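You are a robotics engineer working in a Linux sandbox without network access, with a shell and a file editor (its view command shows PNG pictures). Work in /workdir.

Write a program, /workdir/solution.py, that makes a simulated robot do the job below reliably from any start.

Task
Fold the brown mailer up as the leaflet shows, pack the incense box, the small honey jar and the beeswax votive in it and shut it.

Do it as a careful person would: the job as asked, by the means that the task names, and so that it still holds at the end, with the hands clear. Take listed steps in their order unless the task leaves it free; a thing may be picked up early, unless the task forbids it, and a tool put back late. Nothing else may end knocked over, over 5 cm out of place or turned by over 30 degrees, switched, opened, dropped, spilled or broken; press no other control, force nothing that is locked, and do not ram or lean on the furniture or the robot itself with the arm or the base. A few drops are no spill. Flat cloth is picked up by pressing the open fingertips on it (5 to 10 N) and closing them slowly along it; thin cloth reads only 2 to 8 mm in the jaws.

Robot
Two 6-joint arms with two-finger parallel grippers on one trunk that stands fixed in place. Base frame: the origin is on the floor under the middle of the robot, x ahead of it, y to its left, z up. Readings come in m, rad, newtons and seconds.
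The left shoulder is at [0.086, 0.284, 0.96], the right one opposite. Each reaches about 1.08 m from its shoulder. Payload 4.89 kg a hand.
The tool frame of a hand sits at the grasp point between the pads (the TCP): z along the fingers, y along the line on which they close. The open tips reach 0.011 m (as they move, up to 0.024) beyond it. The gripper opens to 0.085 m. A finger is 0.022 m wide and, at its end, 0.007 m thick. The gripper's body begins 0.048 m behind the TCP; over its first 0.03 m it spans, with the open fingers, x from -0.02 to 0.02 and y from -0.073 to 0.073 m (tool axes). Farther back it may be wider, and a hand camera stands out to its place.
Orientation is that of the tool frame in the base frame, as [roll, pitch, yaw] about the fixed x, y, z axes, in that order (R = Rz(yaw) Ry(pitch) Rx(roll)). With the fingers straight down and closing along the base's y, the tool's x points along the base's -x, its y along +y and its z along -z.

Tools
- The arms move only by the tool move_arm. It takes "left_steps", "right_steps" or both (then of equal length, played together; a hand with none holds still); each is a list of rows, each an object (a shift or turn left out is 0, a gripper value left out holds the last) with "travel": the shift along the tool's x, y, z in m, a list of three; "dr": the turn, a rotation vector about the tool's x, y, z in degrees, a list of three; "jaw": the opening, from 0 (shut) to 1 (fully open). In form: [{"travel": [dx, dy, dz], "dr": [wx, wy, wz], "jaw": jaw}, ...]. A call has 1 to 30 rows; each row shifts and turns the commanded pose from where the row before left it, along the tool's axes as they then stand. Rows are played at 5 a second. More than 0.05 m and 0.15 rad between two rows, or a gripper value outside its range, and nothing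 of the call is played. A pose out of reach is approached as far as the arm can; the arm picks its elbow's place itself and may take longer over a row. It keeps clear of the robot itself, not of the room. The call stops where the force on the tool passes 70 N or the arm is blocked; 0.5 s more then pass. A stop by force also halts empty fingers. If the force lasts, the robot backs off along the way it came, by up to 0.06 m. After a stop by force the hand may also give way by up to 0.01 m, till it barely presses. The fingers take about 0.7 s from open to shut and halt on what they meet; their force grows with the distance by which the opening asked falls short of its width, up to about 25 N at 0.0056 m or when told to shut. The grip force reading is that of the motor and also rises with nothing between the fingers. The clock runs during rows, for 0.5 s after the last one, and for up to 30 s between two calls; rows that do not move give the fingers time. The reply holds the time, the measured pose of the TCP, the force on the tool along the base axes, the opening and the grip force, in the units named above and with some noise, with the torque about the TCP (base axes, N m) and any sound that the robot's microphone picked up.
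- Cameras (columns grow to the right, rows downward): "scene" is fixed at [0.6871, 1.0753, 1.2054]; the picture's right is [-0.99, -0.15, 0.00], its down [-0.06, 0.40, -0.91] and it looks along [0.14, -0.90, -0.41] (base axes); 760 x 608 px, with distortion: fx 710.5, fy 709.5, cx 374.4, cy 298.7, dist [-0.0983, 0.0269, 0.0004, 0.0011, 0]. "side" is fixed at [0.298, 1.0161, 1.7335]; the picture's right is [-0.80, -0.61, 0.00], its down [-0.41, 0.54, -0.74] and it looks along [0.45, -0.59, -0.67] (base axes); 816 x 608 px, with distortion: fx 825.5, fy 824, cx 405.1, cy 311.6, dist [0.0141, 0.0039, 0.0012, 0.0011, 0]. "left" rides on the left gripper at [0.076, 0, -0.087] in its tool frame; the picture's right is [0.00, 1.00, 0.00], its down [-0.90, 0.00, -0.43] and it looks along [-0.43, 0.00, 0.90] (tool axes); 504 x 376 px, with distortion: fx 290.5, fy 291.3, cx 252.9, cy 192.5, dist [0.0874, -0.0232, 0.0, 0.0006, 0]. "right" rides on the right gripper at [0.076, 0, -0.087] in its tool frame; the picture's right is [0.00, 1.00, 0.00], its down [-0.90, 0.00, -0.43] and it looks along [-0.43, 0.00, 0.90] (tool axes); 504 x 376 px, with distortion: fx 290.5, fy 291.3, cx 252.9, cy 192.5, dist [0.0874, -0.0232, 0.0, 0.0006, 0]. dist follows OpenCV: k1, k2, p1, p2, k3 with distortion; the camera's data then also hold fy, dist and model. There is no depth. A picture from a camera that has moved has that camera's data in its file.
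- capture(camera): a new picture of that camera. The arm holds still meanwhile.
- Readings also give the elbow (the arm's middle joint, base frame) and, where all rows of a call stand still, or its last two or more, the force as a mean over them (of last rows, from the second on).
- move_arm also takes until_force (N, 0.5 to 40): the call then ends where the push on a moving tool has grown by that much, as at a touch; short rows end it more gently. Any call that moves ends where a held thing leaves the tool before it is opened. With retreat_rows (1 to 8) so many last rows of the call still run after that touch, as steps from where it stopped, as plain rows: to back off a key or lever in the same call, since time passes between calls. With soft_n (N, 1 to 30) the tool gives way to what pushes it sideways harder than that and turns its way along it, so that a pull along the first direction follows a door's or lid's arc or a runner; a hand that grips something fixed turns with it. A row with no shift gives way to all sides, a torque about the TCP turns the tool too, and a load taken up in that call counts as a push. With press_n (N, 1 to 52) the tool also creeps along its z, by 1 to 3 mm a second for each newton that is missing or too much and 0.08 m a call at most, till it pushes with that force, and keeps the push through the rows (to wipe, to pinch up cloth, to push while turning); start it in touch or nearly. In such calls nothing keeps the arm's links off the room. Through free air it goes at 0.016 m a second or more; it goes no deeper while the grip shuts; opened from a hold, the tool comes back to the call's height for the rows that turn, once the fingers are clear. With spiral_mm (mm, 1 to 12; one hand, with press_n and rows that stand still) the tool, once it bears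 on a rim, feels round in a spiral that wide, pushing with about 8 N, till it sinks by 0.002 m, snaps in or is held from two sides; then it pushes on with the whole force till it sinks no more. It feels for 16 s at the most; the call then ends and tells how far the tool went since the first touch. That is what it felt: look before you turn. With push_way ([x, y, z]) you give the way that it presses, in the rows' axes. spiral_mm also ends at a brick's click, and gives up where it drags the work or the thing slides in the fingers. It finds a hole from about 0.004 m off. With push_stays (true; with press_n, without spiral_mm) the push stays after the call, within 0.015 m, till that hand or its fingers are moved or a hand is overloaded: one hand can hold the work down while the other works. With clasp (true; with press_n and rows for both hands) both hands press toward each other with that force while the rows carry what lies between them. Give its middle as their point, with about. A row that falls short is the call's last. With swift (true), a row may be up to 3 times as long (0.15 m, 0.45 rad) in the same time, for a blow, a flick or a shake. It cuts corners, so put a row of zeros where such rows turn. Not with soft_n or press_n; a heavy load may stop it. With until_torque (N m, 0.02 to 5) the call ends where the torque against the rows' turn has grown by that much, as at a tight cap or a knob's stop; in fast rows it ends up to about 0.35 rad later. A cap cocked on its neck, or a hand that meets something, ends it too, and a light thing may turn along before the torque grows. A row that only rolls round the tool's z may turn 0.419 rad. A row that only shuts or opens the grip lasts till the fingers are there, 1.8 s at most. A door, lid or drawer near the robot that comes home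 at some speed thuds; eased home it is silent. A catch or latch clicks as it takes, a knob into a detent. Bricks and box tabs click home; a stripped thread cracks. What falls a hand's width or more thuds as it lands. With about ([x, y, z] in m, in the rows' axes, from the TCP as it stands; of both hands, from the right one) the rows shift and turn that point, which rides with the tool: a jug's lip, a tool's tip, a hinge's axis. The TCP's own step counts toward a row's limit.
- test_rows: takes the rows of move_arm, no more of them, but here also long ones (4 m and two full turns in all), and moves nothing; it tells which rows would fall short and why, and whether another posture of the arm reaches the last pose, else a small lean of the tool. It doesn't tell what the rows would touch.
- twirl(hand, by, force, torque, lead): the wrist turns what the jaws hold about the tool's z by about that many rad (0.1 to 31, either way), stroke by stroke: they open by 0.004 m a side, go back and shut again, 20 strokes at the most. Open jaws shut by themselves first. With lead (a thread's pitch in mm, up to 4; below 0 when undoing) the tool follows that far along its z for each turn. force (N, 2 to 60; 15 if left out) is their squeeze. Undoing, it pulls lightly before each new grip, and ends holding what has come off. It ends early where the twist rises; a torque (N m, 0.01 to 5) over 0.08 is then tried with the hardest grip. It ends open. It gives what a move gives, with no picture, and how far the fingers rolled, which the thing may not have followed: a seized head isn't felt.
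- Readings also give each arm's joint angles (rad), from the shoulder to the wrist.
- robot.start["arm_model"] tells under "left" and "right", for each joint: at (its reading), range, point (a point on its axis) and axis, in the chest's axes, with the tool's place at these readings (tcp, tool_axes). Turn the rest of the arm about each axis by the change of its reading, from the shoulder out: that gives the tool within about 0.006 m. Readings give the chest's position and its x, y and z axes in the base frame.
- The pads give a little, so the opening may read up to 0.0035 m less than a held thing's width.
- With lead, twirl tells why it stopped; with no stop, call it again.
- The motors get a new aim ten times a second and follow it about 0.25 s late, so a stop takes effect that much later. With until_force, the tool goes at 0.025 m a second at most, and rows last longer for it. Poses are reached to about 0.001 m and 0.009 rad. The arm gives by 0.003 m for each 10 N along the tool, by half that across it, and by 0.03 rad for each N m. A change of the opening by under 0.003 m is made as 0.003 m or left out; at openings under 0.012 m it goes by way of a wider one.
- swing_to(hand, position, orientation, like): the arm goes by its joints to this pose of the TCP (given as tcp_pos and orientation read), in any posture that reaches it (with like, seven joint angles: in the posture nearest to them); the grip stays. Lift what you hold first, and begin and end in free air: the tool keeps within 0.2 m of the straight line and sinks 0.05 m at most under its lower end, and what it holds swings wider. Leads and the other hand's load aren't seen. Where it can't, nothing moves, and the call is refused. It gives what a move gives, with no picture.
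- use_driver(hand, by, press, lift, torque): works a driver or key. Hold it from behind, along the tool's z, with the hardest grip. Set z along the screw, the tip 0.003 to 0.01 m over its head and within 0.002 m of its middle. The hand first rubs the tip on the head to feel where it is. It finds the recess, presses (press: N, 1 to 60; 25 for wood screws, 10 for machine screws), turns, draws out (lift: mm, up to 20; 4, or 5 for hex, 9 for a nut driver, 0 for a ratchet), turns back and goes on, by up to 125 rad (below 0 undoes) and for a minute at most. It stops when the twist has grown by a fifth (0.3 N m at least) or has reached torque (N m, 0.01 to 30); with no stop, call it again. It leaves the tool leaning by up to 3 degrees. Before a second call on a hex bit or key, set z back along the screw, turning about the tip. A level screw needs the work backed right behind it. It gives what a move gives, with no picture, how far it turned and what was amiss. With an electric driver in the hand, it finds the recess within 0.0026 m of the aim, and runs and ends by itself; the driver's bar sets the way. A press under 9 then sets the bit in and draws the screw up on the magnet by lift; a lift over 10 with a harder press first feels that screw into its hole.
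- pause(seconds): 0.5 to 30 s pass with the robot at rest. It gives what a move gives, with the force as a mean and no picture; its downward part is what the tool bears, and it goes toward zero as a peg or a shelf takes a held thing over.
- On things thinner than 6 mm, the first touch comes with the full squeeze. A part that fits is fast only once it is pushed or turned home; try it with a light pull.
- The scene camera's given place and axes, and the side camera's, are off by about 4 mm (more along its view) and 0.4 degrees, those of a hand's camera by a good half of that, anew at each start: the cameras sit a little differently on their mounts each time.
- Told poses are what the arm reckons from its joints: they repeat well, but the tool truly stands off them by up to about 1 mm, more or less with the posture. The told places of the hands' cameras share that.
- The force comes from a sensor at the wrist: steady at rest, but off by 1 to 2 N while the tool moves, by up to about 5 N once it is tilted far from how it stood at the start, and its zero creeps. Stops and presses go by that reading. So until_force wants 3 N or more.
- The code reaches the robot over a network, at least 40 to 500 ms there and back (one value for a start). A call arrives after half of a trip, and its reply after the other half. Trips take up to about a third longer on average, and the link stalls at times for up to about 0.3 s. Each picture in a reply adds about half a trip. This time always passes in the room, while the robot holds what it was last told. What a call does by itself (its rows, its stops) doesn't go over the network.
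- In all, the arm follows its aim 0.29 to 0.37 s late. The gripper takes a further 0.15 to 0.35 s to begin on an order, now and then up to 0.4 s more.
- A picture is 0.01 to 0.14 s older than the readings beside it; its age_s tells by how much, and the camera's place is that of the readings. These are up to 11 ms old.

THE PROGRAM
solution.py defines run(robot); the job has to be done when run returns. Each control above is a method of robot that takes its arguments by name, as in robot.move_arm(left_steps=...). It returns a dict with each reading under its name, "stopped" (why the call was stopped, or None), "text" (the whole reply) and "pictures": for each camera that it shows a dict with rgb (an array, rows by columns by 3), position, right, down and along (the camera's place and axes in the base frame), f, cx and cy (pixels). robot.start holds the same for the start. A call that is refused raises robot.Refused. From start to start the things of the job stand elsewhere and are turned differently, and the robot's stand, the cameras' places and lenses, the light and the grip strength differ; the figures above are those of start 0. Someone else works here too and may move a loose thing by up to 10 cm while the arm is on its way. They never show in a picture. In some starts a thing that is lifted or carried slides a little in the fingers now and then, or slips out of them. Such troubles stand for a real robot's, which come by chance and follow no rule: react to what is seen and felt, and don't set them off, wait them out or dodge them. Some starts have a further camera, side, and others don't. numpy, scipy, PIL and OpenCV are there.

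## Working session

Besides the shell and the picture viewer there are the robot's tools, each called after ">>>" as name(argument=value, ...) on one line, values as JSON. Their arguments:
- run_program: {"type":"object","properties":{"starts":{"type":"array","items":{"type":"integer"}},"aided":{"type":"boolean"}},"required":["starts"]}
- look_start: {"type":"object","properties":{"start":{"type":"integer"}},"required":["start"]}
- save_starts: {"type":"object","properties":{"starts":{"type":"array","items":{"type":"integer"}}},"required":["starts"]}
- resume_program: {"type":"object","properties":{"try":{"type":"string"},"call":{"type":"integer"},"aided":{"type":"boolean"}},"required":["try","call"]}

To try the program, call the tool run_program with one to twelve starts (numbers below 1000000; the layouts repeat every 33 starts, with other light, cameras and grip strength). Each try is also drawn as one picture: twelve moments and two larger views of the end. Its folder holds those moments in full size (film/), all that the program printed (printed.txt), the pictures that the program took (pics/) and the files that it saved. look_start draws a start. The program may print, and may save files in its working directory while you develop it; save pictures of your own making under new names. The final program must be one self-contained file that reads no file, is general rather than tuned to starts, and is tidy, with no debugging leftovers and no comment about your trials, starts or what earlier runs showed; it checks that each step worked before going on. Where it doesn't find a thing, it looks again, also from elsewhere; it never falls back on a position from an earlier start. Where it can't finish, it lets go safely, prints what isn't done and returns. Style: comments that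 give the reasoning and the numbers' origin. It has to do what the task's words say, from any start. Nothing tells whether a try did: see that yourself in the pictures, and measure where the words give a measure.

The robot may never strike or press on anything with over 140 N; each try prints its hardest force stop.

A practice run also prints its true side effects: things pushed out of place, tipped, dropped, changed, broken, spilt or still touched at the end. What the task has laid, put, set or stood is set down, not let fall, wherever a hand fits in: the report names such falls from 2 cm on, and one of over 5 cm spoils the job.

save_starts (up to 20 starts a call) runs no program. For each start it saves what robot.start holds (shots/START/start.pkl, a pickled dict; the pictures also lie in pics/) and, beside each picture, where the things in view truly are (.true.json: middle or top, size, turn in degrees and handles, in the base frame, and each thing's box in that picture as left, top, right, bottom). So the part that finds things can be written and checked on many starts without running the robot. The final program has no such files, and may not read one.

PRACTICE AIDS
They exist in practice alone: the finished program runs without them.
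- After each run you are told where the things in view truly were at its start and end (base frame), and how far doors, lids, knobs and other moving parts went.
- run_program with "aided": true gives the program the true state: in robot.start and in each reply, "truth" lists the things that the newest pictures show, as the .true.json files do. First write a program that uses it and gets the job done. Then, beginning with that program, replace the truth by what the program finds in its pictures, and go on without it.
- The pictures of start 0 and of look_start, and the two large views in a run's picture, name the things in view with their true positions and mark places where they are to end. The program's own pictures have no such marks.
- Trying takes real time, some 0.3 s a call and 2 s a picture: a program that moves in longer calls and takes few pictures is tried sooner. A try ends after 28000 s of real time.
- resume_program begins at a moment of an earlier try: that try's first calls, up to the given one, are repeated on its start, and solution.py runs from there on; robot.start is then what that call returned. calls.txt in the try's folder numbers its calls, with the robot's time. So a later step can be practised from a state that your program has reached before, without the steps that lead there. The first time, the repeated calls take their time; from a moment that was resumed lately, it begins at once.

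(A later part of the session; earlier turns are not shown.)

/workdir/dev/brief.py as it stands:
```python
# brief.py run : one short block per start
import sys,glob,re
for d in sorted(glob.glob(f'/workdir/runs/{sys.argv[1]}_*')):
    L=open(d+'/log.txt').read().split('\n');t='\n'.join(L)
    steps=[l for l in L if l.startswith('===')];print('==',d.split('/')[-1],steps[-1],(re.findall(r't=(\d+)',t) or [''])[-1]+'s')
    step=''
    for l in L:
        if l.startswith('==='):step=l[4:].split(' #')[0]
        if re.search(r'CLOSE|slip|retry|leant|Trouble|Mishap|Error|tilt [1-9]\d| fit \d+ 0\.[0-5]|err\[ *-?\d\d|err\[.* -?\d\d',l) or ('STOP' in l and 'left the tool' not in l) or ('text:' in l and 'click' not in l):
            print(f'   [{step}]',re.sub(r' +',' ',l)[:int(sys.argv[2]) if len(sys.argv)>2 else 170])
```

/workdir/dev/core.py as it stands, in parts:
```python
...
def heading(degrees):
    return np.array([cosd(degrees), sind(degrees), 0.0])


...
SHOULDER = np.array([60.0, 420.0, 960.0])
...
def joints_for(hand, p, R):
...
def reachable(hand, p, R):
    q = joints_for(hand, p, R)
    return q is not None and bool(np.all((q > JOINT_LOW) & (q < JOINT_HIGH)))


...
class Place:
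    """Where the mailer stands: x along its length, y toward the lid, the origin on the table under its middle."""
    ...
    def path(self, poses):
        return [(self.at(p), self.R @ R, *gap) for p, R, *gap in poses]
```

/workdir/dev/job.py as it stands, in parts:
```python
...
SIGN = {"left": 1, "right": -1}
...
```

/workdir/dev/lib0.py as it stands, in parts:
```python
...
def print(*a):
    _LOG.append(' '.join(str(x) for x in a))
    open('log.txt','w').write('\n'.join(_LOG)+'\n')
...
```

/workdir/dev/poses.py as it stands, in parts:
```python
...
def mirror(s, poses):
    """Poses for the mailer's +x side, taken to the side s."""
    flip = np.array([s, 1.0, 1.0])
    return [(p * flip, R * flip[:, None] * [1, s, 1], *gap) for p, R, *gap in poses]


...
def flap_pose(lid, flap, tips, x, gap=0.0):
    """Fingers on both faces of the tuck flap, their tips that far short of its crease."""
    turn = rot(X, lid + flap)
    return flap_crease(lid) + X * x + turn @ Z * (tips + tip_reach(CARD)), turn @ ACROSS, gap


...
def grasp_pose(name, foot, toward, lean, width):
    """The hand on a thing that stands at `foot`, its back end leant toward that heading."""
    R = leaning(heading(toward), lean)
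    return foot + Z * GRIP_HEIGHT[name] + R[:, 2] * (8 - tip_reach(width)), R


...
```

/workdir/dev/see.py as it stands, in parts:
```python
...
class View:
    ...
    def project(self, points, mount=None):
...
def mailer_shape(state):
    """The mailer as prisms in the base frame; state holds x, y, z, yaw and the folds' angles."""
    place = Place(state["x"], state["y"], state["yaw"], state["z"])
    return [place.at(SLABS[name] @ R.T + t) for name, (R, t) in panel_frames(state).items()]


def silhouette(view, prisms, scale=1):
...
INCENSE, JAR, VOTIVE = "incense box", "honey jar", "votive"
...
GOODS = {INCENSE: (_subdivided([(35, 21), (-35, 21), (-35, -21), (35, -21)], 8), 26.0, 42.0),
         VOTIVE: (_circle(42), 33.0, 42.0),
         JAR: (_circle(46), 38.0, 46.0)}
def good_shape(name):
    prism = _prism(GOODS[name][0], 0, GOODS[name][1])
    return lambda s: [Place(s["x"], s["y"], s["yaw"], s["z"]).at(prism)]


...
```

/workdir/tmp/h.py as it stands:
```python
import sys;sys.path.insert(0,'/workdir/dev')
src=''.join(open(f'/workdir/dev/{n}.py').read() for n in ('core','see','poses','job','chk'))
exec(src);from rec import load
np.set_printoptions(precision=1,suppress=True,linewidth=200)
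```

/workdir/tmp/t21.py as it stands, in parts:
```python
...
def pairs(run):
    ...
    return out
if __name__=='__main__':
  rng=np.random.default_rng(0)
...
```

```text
truly, at the start (base frame, m): brown mailer middle [0.743, 0.298, 0.741], turned 28.0 degrees; incense box middle [0.836, -0.054, 0.753], turned 160.0 degrees; brown mailer inside top [0.741, 0.302, 0.743], turned 28.0 degrees; small honey jar middle [0.886, 0.632, 0.759], turned 40.0 degrees; beeswax votive middle [0.747, 0.628, 0.756], turned -155.0 degrees; brown mailer left inner wall middle [0.565, 0.205, 0.741], turned to -0.0 degrees (shut 90.0, open 0.0); brown mailer left front ear middle [0.672, 0.169, 0.741], turned to -0.0 degrees (shut 90.0, open 0.0); brown mailer left wall top middle [0.595, 0.22, 0.741], turned to -0.0 degrees (shut 90.0, open 0.0); brown mailer left outer wall middle [0.625, 0.236, 0.741], turned to -0.0 degrees (shut 90.0, open 0.0); brown mailer left lid wing middle [0.566, 0.391, 0.741], turned to 0.0 degrees (shut 90.0, open 0.0); brown mailer left back ear middle [0.597, 0.313, 0.741], turned to 0.0 degrees (shut 90.0, open 0.0); brown mailer tuck flap middle [0.631, 0.513, 0.741], turned to -0.0 degrees (shut 90.0, open 0.0); brown mailer front wall middle [0.782, 0.225, 0.741], turned to -0.0 degrees (shut 90.0, open 0.0); brown mailer lid middle [0.667, 0.444, 0.741], turned to -0.0 degrees (shut 90.0, open 0.0); brown mailer back wall middle [0.705, 0.372, 0.741], turned to -0.0 degrees (shut 90.0, open 0.0)
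truly, at the end (base frame, m): brown mailer middle [0.7, 0.105, 0.742], turned -90.0 degrees; incense box middle [0.701, 0.165, 0.756], turned -178.0 degrees; brown mailer inside top [0.704, 0.105, 0.743], turned -90.0 degrees; small honey jar middle [0.686, 0.055, 0.762], turned 20.0 degrees; beeswax votive middle [0.716, 0.106, 0.76], turned 172.0 degrees; brown mailer right wall top middle [0.7, 0.005, 0.803], turned to 81.6 degrees (shut 90.0, open 0.0); brown mailer tuck flap middle [0.752, 0.105, 0.9], turned to 106.4 degrees (shut 90.0, open 0.0); brown mailer right outer wall middle [0.7, 0.002, 0.772], turned to 90.0 degrees (shut 90.0, open 0.0); brown mailer right inner wall middle [0.7, 0.009, 0.774], turned to 97.7 degrees (shut 90.0, open 0.0); brown mailer right front ear middle [0.67, 0.005, 0.771], turned to 89.6 degrees (shut 90.0, open 0.0); brown mailer lid middle [0.768, 0.105, 0.852], turned to -8.6 degrees (shut 90.0, open 0.0); brown mailer right back ear middle [0.731, 0.005, 0.772], turned to 89.6 degrees (shut 90.0, open 0.0); brown mailer right lid wing middle [0.746, 0.013, 0.857], turned to 89.4 degrees (shut 90.0, open 0.0); brown mailer left lid wing middle [0.746, 0.198, 0.857], turned to 88.6 degrees (shut 90.0, open 0.0); brown mailer back wall middle [0.755, 0.105, 0.772], turned to 85.8 degrees (shut 90.0, open 0.0); brown mailer front wall middle [0.647, 0.105, 0.772], turned to 89.5 degrees (shut 90.0, open 0.0)
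truly, parts that move: brown mailer left inner wall turns from 90 (shut) to 0 (open) degrees: -0 at the start, -0 to 109.6 on the way, 97.2 at the end; brown mailer left front ear turns from 90 (shut) to 0 (open) degrees: -0 at the start, -78.8 to 155.8 on the way, 89.5 at the end; brown mailer left wall top turns from 90 (shut) to 0 (open) degrees: -0 at the start, -0 to 92.9 on the way, 82.1 at the end; brown mailer left outer wall turns from 90 (shut) to 0 (open) degrees: -0 at the start, -0.1 to 90.4 on the way, 89.6 at the end; brown mailer left lid wing turns from 90 (shut) to 0 (open) degrees: 0 at the start, 0 to 164.3 on the way, 88.6 at the end; brown mailer left back ear turns from 90 (shut) to 0 (open) degrees: 0 at the start, -78.8 to 149.1 on the way, 89.5 at the end; brown mailer tuck flap turns from 90 (shut) to 0 (open) degrees: -0 at the start, -2.5 to 106.4 on the way, 106.4 at the end; brown mailer front wall turns from 90 (shut) to 0 (open) degrees: -0 at the start, -0 to 163.3 on the way, 89.5 at the end

start 62: the program ran to its end; ended at 885 s after 371 calls; force stops 0; side effects: gift flap is still touched; gift right roll is still touched; picture: runs/042_start62/film.png
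truly, at the start (base frame, m): brown mailer middle [0.728, 0.15, 0.741], turned -87.0 degrees; incense box middle [0.858, -0.131, 0.753], turned -126.0 degrees; brown mailer inside top [0.732, 0.15, 0.743], turned -87.0 degrees; small honey jar middle [1.014, 0.314, 0.759], turned -75.0 degrees; beeswax votive middle [0.815, 0.362, 0.756], turned 113.0 degrees; brown mailer left front ear middle [0.641, 0.269, 0.741], turned to -0.0 degrees (shut 90.0, open 0.0); brown mailer right front ear middle [0.652, 0.023, 0.741], turned to -0.0 degrees (shut 90.0, open 0.0); brown mailer left inner wall middle [0.719, 0.351, 0.741], turned to 0.0 degrees (shut 90.0, open 0.0); brown mailer left wall top middle [0.72, 0.318, 0.741], turned to 0.0 degrees (shut 90.0, open 0.0); brown mailer left outer wall middle [0.722, 0.284, 0.741], turned to -0.0 degrees (shut 90.0, open 0.0); brown mailer right inner wall middle [0.737, -0.051, 0.741], turned to 0.0 degrees (shut 90.0, open 0.0); brown mailer right wall top middle [0.736, -0.018, 0.741], turned to 0.0 degrees (shut 90.0, open 0.0); brown mailer right outer wall middle [0.734, 0.016, 0.741], turned to -0.0 degrees (shut 90.0, open 0.0); brown mailer left back ear middle [0.804, 0.276, 0.741], turned to 0.0 degrees (shut 90.0, open 0.0); brown mailer front wall middle [0.645, 0.146, 0.741], turned to -0.0 degrees (shut 90.0, open 0.0); brown mailer right back ear middle [0.815, 0.031, 0.741], turned to 0.0 degrees (shut 90.0, open 0.0)
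truly, at the end (base frame, m): brown mailer middle [0.699, 0.106, 0.741], turned -92.0 degrees; incense box middle [0.705, 0.164, 0.756], turned 179.0 degrees; brown mailer inside top [0.703, 0.106, 0.743], turned -92.0 degrees; small honey jar middle [0.683, 0.057, 0.762], turned -80.0 degrees; beeswax votive middle [0.718, 0.105, 0.76], turned 89.0 degrees; brown mailer tuck flap middle [0.753, 0.104, 0.9], turned to 106.7 degrees (shut 90.0, open 0.0); brown mailer right wall top middle [0.697, 0.006, 0.803], turned to 82.4 degrees (shut 90.0, open 0.0); brown mailer right outer wall middle [0.696, 0.002, 0.772], turned to 89.8 degrees (shut 90.0, open 0.0); brown mailer right inner wall middle [0.697, 0.009, 0.773], turned to 96.8 degrees (shut 90.0, open 0.0); brown mailer right front ear middle [0.667, 0.006, 0.771], turned to 89.5 degrees (shut 90.0, open 0.0); brown mailer right back ear middle [0.728, 0.005, 0.772], turned to 89.5 degrees (shut 90.0, open 0.0); brown mailer lid middle [0.768, 0.104, 0.852], turned to -9.2 degrees (shut 90.0, open 0.0); brown mailer right lid wing middle [0.744, 0.013, 0.857], turned to 91.9 degrees (shut 90.0, open 0.0); brown mailer left lid wing middle [0.749, 0.196, 0.857], turned to 89.9 degrees (shut 90.0, open 0.0); brown mailer back wall middle [0.754, 0.104, 0.772], turned to 85.6 degrees (shut 90.0, open 0.0); brown mailer front wall middle [0.647, 0.107, 0.772], turned to 89.5 degrees (shut 90.0, open 0.0)
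truly, parts that move: brown mailer left front ear turns from 90 (shut) to 0 (open) degrees: -0 at the start, -78.8 to 154.8 on the way, 89.5 at the end; brown mailer right front ear turns from 90 (shut) to 0 (open) degrees: -0 at the start, -78.8 to 159.3 on the way, 89.5 at the end; brown mailer left inner wall turns from 90 (shut) to 0 (open) degrees: 0 at the start, 0 to 106.9 on the way, 96.7 at the end; brown mailer left wall top turns from 90 (shut) to 0 (open) degrees: 0 at the start, 0 to 90.6 on the way, 82.6 at the end; brown mailer left outer wall turns from 90 (shut) to 0 (open) degrees: -0 at the start, -0.1 to 90.3 on the way, 89.6 at the end; brown mailer right inner wall turns from 90 (shut) to 0 (open) degrees: 0 at the start, 0 to 106.6 on the way, 96.8 at the end; brown mailer right wall top turns from 90 (shut) to 0 (open) degrees: 0 at the start, 0 to 99.1 on the way, 82.4 at the end; brown mailer right outer wall turns from 90 (shut) to 0 (open) degrees: -0 at the start, -0 to 90.3 on the way, 89.8 at the end
```

```bash
cd /workdir; python3 dev/brief.py 042; for s in 34 39 49 52; do echo "-- $s"; tail -9 runs/042_start$s/log.txt | grep -v '^    [~^]' | cut -c1-220; done; for s in 44 50 53; do echo "-- $s"; sed -n '/=== flap/,$p' runs/042_start$s/log.txt | cut -c1-200; done
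```

```text
== 042_start34 === flap #310 650s
   [lay]  fit 579 0.57
   [lay]  fit 579 0.57
   [votive] look #266 t=537 (698,105,-90) err(-0.7,-1.3,-0.0) Ltop=87/83 Linner=90/96 Rtop=87/82 Rinner=90/98 inc in[-58. 2. 16.] yaw 92 tilt 0 hon err[-2.6 -4.5] tilt 0 vot in[ 1. 2
   [flap]  text: 661.2 ['the left forearm leant on something, up to 39 N']
   [flap]  STOP: 661.2 stopped in row 17 (left hand): the arm was blocked (forearm on something outside) ['<module>', 'run', 'bend_flap', 'play']
   [flap]  raise Trouble(stopped)
   [flap] <run_path>.Trouble: stopped in row 17 (left hand): the arm was blocked (forearm on something outside); the commanded pose is now the measured one
== 042_start39 === honey jar #227 505s
   [honey jar]  raise Trouble(f"the {h} hand can't reach {np.round(p)} {np.round(R[:, 2], 2)} {joints_for(h, p, R)}")
   [honey jar] <run_path>.Trouble: the left hand can't reach [ 972. 556. 1017.] [ 0.2 0.1 -1. ] None
== 042_start44 === END 748s
   [lay]  fit 632 0.56
   [lay]  fit 632 0.56
== 042_start47 === flap #266 658s
   [lay]  fit 430 0.57
   [lay]  fit 430 0.57
   [flap]  text: 670.3 ['the left forearm leant on something, up to 25 N']
   [flap]  STOP: 670.3 stopped in row 17 (left hand): the arm was blocked (forearm on something outside) ['<module>', 'run', 'bend_flap', 'play']
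   [flap]  raise Trouble(stopped)
   [flap] <run_path>.Trouble: stopped in row 17 (left hand): the arm was blocked (forearm on something outside); the commanded pose is now the measured one
== 042_start49 === turn #85 242s
   [turn]  raise Trouble("the mailer couldn't be turned to face the robot")
   [turn] <run_path>.Trouble: the mailer couldn't be turned to face the robot
== 042_start50 === END 65s
   [flap]  text: 666.7 ['the left forearm leant on something, up to 13 N']
   [flap]  text: 669.2 ['the left forearm leant on something, up to 14 N']
== 042_start52 === clear #8 32s
   [clear]  raise Trouble(f"the {name} can't be brought to a free spot")
   [clear] <run_path>.Trouble: the incense box can't be brought to a free spot
== 042_start53 === END 685s
   [lay]  fit 555 0.52
   [lay]  fit 555 0.52
== 042_start56 === flap #274 583s
   [flap]  text: 594.3 ['the left forearm leant on something, up to 28 N']
   [flap]  STOP: 594.3 stopped in row 17 (left hand): the arm was blocked (forearm on something outside) ['<module>', 'run', 'bend_flap', 'play']
   [flap]  raise Trouble(stopped)
   [flap] <run_path>.Trouble: stopped in row 17 (left hand): the arm was blocked (forearm on something outside); the commanded pose is now the measured one
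== 042_start62 === flap #362 873s
   [lay]  fit 568 0.56
   [lay]  fit 569 0.57
   [votive] look #298 t=698 (698,103,-91) err(-1.9,-0.6,-0.6) Linner=90/97 Rtop=88/82 Rinner=90/97 hon err[-2.1 -4.5] tilt 0 vot in[ 0. 19. 20.] yaw -179 tilt 0
   [flap]  text: 885.2 ['the left forearm leant on something, up to 39 N']
   [flap]  STOP: 885.2 stopped in row 17 (left hand): the arm was blocked (forearm on something outside) ['<module>', 'run', 'bend_flap', 'play']
   [flap]  raise Trouble(stopped)
   [flap] <run_path>.Trouble: stopped in row 17 (left hand): the arm was blocked (forearm on something outside); the commanded pose is now the measured one
-- 34
    self.play(hand, [flap_pose(-20 * k, 114 * k, 22, 0) for k in np.linspace(0, 1, 17)])
  File "solution.py", line 839, in play
    return self.a.move({hand: self.world(hand, poses)}, **options)
           ~~~~~~~~~~~^^^^^^^^^^^^^^^^^^^^^^^^^^^^^^^^^^^^^^^^^^^^
  File "solution.py", line 172, in move
    raise Trouble(stopped)
<run_path>.Trouble: stopped in row 17 (left hand): the arm was blocked (forearm on something outside); the commanded pose is now the measured one

-- 39
    self.a.move(paths)
  File "solution.py", line 1550, in move
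    return a.move(paths, **o)
           ~~~~~~^^^^^^^^^^^^
  File "solution.py", line 145, in move
    raise Trouble(f"the {h} hand can't reach {np.round(p)} {np.round(R[:, 2], 2)} {joints_for(h, p, R)}")
<run_path>.Trouble: the left hand can't reach [ 972.  556. 1017.] [ 0.2  0.1 -1. ] None

-- 49
    step()
  File "solution.py", line 1328, in <lambda>
    ("back", lambda: self.raise_long_wall(1)), ("turn", lambda: self.move_by_flap(self.edge + 25, 9)),
                                                                ~~~~~~~~~~~~~~~~~^^^^^^^^^^^^^^^^^^^
  File "solution.py", line 1163, in move_by_flap
    raise Trouble("the mailer couldn't be turned to face the robot")
<run_path>.Trouble: the mailer couldn't be turned to face the robot

-- 52
    step()
  File "solution.py", line 1070, in clear_room
    self.park(name, lambda spots: self.swept(spots, radius_of(name) + 30))
  File "solution.py", line 1047, in park
    raise Trouble(f"the {name} can't be brought to a free spot")
<run_path>.Trouble: the incense box can't be brought to a free spot

-- 44
=== flap #301
pressed #307 t=683  | r F[-2  0 21] e[ 1  1 11] g72.5
flap bent #311 t=696 box off(3,-1,-1) tilt 0 back=84 lid=-10 flap=109 | l F[-6  2  1] e[-2  0 -1] g2.8 | r F[-1 -1 21] e[ 1  2 11] g72.5 q [0.38, 1.12, 0.0, 1.66, 4.41, 1.94, -1.6]
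   STOP: 702.4 stopped in row 2 (right hand): the held thing left the tool ['<module>', 'run', 'bend_flap', 'lift']
look #320 t=710 (694,103,-90) err(-1.4,0.8,0.6) flap=59/60 Linner=90/98 Rinner=90/97
=== shut #320
pressed #326 t=724  | r F[ 0  0 22] e[ 1  0 11] g72.0
wings in #328 t=731 lid=35 | l F[2 0 3] e[0 0 2] g73.6 | r F[ 0  0 21] e[ 1  0 11] g72.0
astride #329 t=734 lid=47 flap=104 | l F[-4  1  4] e[-1  0  2] g36.3 | r F[ 0  0 21] e[ 1  0 11] g72.0
flap in #330 t=736 lid=62 flap=106 | l F[-3  1  4] e[-2  0  2] g36.3 | r F[ 0  0 21] e[ 1  0 11] g72.0
home #331 t=740 lid=91 flap=88 | l F[-2  0  5] e[-1  0  1] g50.4 | r F[ 0  0 21] e[ 1  0 11] g72.0
   STOP: 740.9 stopped in row 2 (right hand): the held thing left the tool ['<module>', 'run', 'shut', 'lift']
look #337 t=748 (694,103,-90) err(-1.2,0.7,0.6) lid=81/91 flap=94/88 Linner=90/98 Rinner=90/97
=== aside #337
=== END
-- 50
=== flap #316
pressed #321 t=654 box off(2,-1,0) tilt 0  | r F[-1  1 18] e[ 0  1 10] g72.0
   text: 666.7 ['the left forearm leant on something, up to 13 N']
flap bent #325 t=667 box off(3,-1,-1) tilt 0 back=85 lid=-10 flap=109 | l F[4 5 2] e[-2  1  2] g2.9 | r F[ 0  1 18] e[ 0  1 10] g72.0 q [0.38, 1.12, 0.0, 1.66, 4.42, 1.93, -1.6]
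   text: 669.2 ['the left forearm leant on something, up to 14 N']
   STOP: 673.8 stopped in row 2 (right hand): the held thing left the tool ['<module>', 'run', 'bend_flap', 'lift']
look #334 t=681 (691,103,-91) err(-2.0,1.2,0.1) flap=59/59 Ltop=87/82 Linner=90/97 Rinner=90/97
=== shut #334
pressed #340 t=695  | r F[ 0  1 18] e[ 2  1 11] g72.0
wings in #342 t=701 lid=39 | l F[ 0 -1  3] e[-2  0  2] g71.5 | r F[ 0  1 18] e[ 1  1 11] g72.3
   STOP: 704.3 stopped in row 10 (left hand): the held thing left the tool ['<module>', 'run', 'shut', 'play']
astride #344 t=706 box off(5,-1,-0) tilt 0 lid=52 flap=101 | l F[-3  0  4] e[0 0 0] g36.8 | r F[-1  2 23] e[ 1  0 10] g73.3
flap in #345 t=708 box off(5,-1,-0) tilt 0 lid=58 flap=104 | l F[ 1  3 20] e[1 0 9] g40.0 | r F[ 0  2 23] e[ 1  0 10] g73.3
home #346 t=712 box off(5,-1,-0) tilt 0 lid=87 flap=41 | l F[ 0  3 20] e[2 0 8] g52.8 | r F[ 0  2 23] e[ 2  0 10] g72.3
   STOP: 712.5 stopped in row 2 (right hand): the held thing left the tool ['<module>', 'run', 'shut', 'lift']
   fit 321 0.75
   fit 349 0.73
look #352 t=719 (691,103,-91) err(-3.9,0.4,-0.0) front=65/91 lid=50/47 flap=90/55 Ltop=87/82 Linner=90/97 Rinner=90/97
=== aside #352
=== END
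-- 53
=== flap #301
pressed #307 t=620  | r F[-3  0 21] e[ 1  2 11] g72.5
flap bent #311 t=632 back=85 lid=-10 flap=109 | l F[-2  0  1] e[-3  1  0] g2.8 | r F[-2  0 22] e[ 2  2 11] g72.8 q [0.38, 1.12, 0.0, 1.66, 4.42, 1.94, -1.6]
   STOP: 638.8 stopped in row 2 (right hand): the held thing left the tool ['<module>', 'run', 'bend_flap', 'lift']
look #320 t=647 (693,104,-90) err(-0.6,1.3,-0.2) flap=58/59 Linner=90/97 Rinner=90/98
=== shut #320
pressed #326 t=660  | r F[-2  0 21] e[ 2  1 11] g72.8
wings in #328 t=666 lid=36 | l F[2 2 2] e[-1  0  2] g71.6 | r F[-2  0 21] e[ 2  1 11] g72.8
   STOP: 670.2 stopped in row 10 (left hand): the held thing left the tool ['<module>', 'run', 'shut', 'play']
astride #330 t=672 box off(5,-1,0) tilt 0 lid=50 flap=101 | l F[-3  0  3] e[ 0 -1 -1] g37.2 | r F[-3 -3 26] e[ 1  0 11] g72.5
flap in #331 t=674 box off(5,-1,0) tilt 0 lid=58 flap=103 | l F[ 1  3 17] e[1 0 7] g39.1 | r F[-3 -1 25] e[ 2  0 10] g73.2
home #332 t=677 box off(5,-1,0) tilt 0 lid=87 flap=42 | l F[ 0  3 18] e[2 0 7] g52.7 | r F[-3 -1 25] e[ 2  0 10] g72.8
   STOP: 678.3 stopped in row 2 (right hand): the held thing left the tool ['<module>', 'run', 'shut', 'lift']
   fit 318 0.74
   fit 318 0.74
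look #338 t=685 (698,104,-90) err(0.8,1.4,-0.1) lid=47/46 flap=90/56 Linner=90/97 Rinner=90/98
=== aside #338
=== END
```

```bash
cd /workdir && python3 - <<'E'
import cv2,glob,numpy as np
fs=[sorted(glob.glob(f'runs/042_start{s}/pics/*scene.png'))[-1] for s in (44,50)]+[sorted(glob.glob(f'runs/042_start{s}/film/*.png'))[-1] for s in (34,56)]
ims=[cv2.resize(cv2.imread(f),(640,512)) for f in fs]
cv2.imwrite('tmp/a.png',np.vstack([np.hstack(ims[:2]),np.hstack(ims[2:])]))
E
grep -h "tipz" runs/042_*/log.txt | sed 's/.*tipz//' | tr '\n' ';'; echo; grep -h "^calib" runs/042_*/log.txt | cut -c1-90; sed -n '/=== turn #/,$p' runs/042_start49/log.txt | head -12 | cut -c1-150; cat runs/042_start52/log.txt | head -8 | cut -c1-200
```

```text
 742.4; 742.8 743.2; 742.4 743.0; 742.6 743.2; 742.6 743.2; 744.0; 743.2; 743.4 743.1; 744.0; 743.2; 743.5 743.6; 743.2 743.2; 743.5 743.3; 743.3 743.3; 744.4; 742.6; 742.8 744.1; 742.8 743.8; 744.8; 742.7; 742.9 743.6; 744.4; 743.2; 743.5 742.5; 743.3 742.5; 743.3 742.3; 743.4 742.5; 743.2; 743.5; 743.5 743.5; 743.4 743.1; 743.6 743.3; 743.3 743.6; 744.4; 743.7; 743.7 743.3; 743.7 743.3; 744.4; 742.6; 742.7 742.5; 742.5 742.4; 742.5 742.7; 742.6 742.5; 742.4 742.7; 743.3;
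calibrated 0.88 #38 t=60 (709,117,-94) err(0.6,-2.0,-0.3) z=738.6 edge=597 [ 0.9  1.2 -1.9
calibrated 0.84 #39 t=70 (807,139,103) err(-1.7,0.6,-0.3) z=741.5 edge=596 [ 1.5  1.   2.1
calibrated 0.86 #37 t=64 (717,117,-86) err(0.3,1.1,-0.2) z=742.8 edge=597 [-1.4  2.2 -3.1 
calibrated 0.91 #38 t=72 (751,155,150) err(1.1,-1.2,0.1) z=739.4 edge=599 [ 0.5  0.2  0.6 
calibrated 0.84 #50 t=86 (811,138,86) err(0.5,-1.3,-0.3) z=738.3 edge=597 [ 1.1 -1.  -0.2 
calibrated 0.88 #38 t=63 (711,120,-98) err(-0.5,0.9,0.3) z=740.7 edge=596 [ 0.4  0.5  2.7 
calibrated 0.88 #38 t=59 (711,118,-99) err(0.0,0.8,0.3) z=742.4 edge=595 [ 0.1  1.3  0.1 -
calibrated 0.88 #38 t=60 (745,106,29) err(-0.2,0.0,-0.3) z=741.7 edge=595 [-0.  -0.2  3.7 
calibrated 0.87 #49 t=98 (706,110,-87) err(-1.0,-0.7,-0.7) z=740.0 edge=598 [ 1.8  0.6 -2.
=== turn #85
flap gripped #88 t=169 box off(7,0,0) tilt 0 flap=-3 | l F[0 0 2] e[-3  1  1] g2.8
   fit 448 0.79
   fit 448 0.79
look #94 t=182 (605,102,-90) err(1.0,-0.2,-0.4) back=85/84
flap gripped #97 t=194  | l F[0 0 0] e[-2  2  2] g2.8
   fit 420 0.77
   fit 422 0.78
look #103 t=202 (610,100,-90) err(0.2,0.2,-0.3) 
flap gripped #106 t=214  | l F[ 1 -1  0] e[-3  1  1] g2.8
   fit 394 0.77
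   fit 395 0.77
=== find #0
found #8 t=9 (743,197,-103) err(3.1,-1.1,-0.5) z=743.6 edge=600 [0. 0. 0. 0. 0. 0.] [0. 0. 0. 0. 0. 0.] inc err[-4.5  0.4] tilt 0 vot err[ 4.  -0.9] tilt 0
=== clear #8
park incense box ('right', np.float64(-165.25169228702123), 30, 42.0) at [ 955.  -180.   743.6] #8 t=9 box off(-3,1,0) tilt 0 
close look at incense box 0.80 #12 t=18 box off(-3,1,0) tilt 0  inc err[-4.1  0.8] tilt 0
gripped incense box #15 t=24 box off(-3,1,0) tilt 0  | r F[1 0 0] e[-1 -1 -1] g37.2
park incense box ('right', np.float64(-164.7037903629618), 30, 42.0) at [ 955.  -180.   743.6] #17 t=27 box off(-3,1,0) tilt 0 
close look at incense box 0.84 #21 t=32 box off(-3,1,0) tilt 0  inc err[-6.7  0.5] tilt 0
```

View /workdir/tmp/a.png

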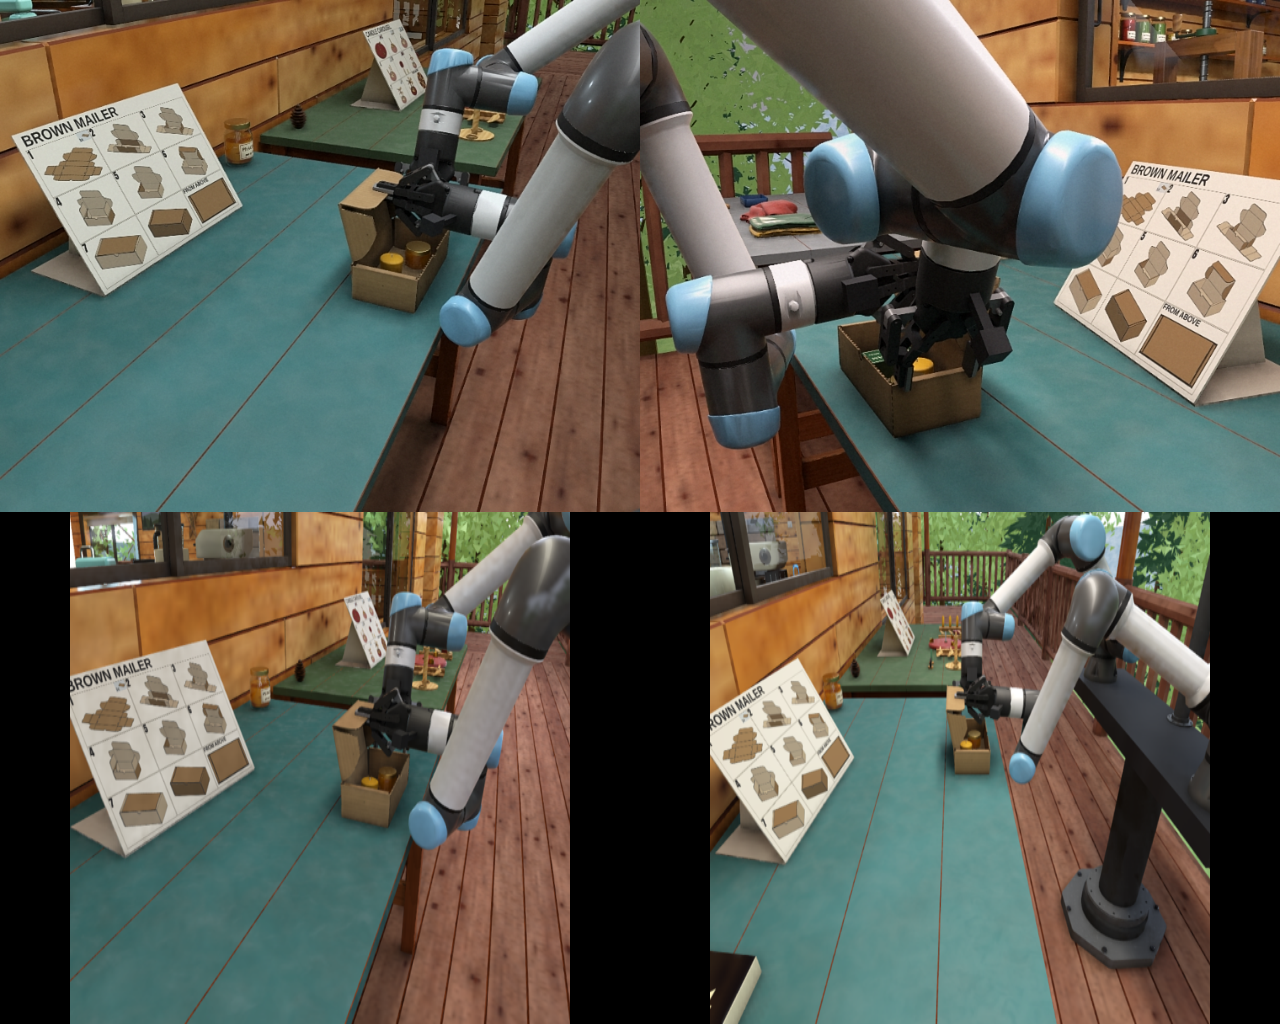

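```bash
cd /workdir
cat > tmp/t22.py <<'E'
exec(open('/workdir/tmp/h.py').read())
def wrist1(hand,p,R):
    q=joints_for(hand,p,R);r=heading(-np.degrees(q[0]));d=lambda t:r*np.sin(t)+Z*np.cos(t)
    return SHOULDER+425*d(q[1])+392*d(q[1]+q[2])
def dist(w):return np.hypot(max(598-w[0],0),w[2]-740)
for x,lid,flap in((693,-20,114),(700,-20,114),(700,-30,114),(700,-35,114),(700,-30,108),(685,-30,114),(685,-35,114)):
    pose=Place(x,104,-90).path(mirror(-1,[flap_pose(lid,flap,22,0)]))[0];w=wrist1('left',*pose[:2]);print(x,lid,flap,w,dist(w).round())
for lean in(30,38,45,55,65):
  for hand,y in(('right',-65),('right',50),('left',450)):
    best=0
    for x in range(900,1250,5):
        t=np.degrees(np.arctan2(SIGN[hand]*290-y,60-x))
        p,R=grasp_pose(JAR,np.array([x,y,740.]),t,lean,46)
        if reachable(hand,p,R):best=x
    print(lean,hand,y,best,end=' | ')
  print()
E
python3 tmp/t22.py
cat > tmp/t23.py <<'E'
exec(open('/workdir/tmp/t21.py').read().split("if __name__")[0])
ims=[]
cv=np.full((700,1400,3),255,np.uint8)
for s in(34,44,47,50,53,56,62):
    for n,views,T,M in pairs(f'042_start{s}'):
        if 'left inner wall' in M and 'left lid wing' in M and 'right lid wing' not in M:break
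    for v in views:
        used=np.zeros(v.free.shape,np.uint8)
        pts={}
        for g in GOODS:
            t=[t for k,t in T.items() if g in k][0];st=dict(x=t['centre'][0]*1000,y=t['centre'][1]*1000,z=743,yaw=t['yaw'])
            m=silhouette(v,good_shape(g)(st));used|=cv2.dilate(m,np.ones((5,5),np.uint8));pts[g]=v.hue[cv2.erode(m,np.ones((3,3),np.uint8))>0]
        m=silhouette(v,mailer_shape(M));pts['card']=v.hue[(cv2.erode(m,np.ones((5,5),np.uint8))>0)&(used==0)][::6]
        for g,c in zip(('card',INCENSE,VOTIVE,JAR),((0,0,0),(0,160,0),(0,200,255),(255,0,0))):
            b,r,bl=pts[g][::2].T
            for xx,yy,o in((r*250+150,-bl*250+100,0),(b*150+400,-bl*250+100,700)):
                cv[yy.astype(int).clip(0,699),xx.astype(int).clip(0,699)+o]=c
    v=views[0];c=v.project(np.array([[M['x'],M['y'],770]]))[0].astype(int);ims.append(cv2.resize(v.rgb[c[1]-50:c[1]+50,c[0]-100:c[0]+100,::-1],None,fx=1,fy=1))
for k in np.arange(-.5,2.1,.5):
    cv2.putText(cv,f'{k}',(int(k*250+150),15),0,.5,(0,0,255));cv2.putText(cv,f'{-k}',(0,int(k*250+100)),0,.5,(0,0,255));cv2.putText(cv,f'{k-1}',(int((k-1)*150+1100),15),0,.5,(0,0,255))
cv2.imwrite('/workdir/tmp/a.png',np.vstack([cv,np.hstack(ims)]))
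E
python3 tmp/t23.py
```

```text
693 -20 114 [549.9 225.8 778.2] 61.0
700 -20 114 [556.3 226.1 778.2] 57.0
700 -30 114 [554.4 233.3 821.2] 92.0
700 -35 114 [556.  236.7 842.7] 111.0
700 -30 108 [548.4 237.3 852.7] 123.0
685 -30 114 [540.6 232.9 821.2] 99.0
685 -35 114 [542.3 236.5 842.7] 117.0
30 right -65 1030 | 30 right 50 980 | 30 left 450 1090 | 
38 right -65 1050 | 38 right 50 1000 | 38 left 450 1110 | 
45 right -65 1065 | 45 right 50 1015 | 45 left 450 1125 | 
55 right -65 1075 | 55 right 50 1025 | 55 left 450 1135 | 
65 right -65 1070 | 65 right 50 1025 | 65 left 450 1130 | 
```

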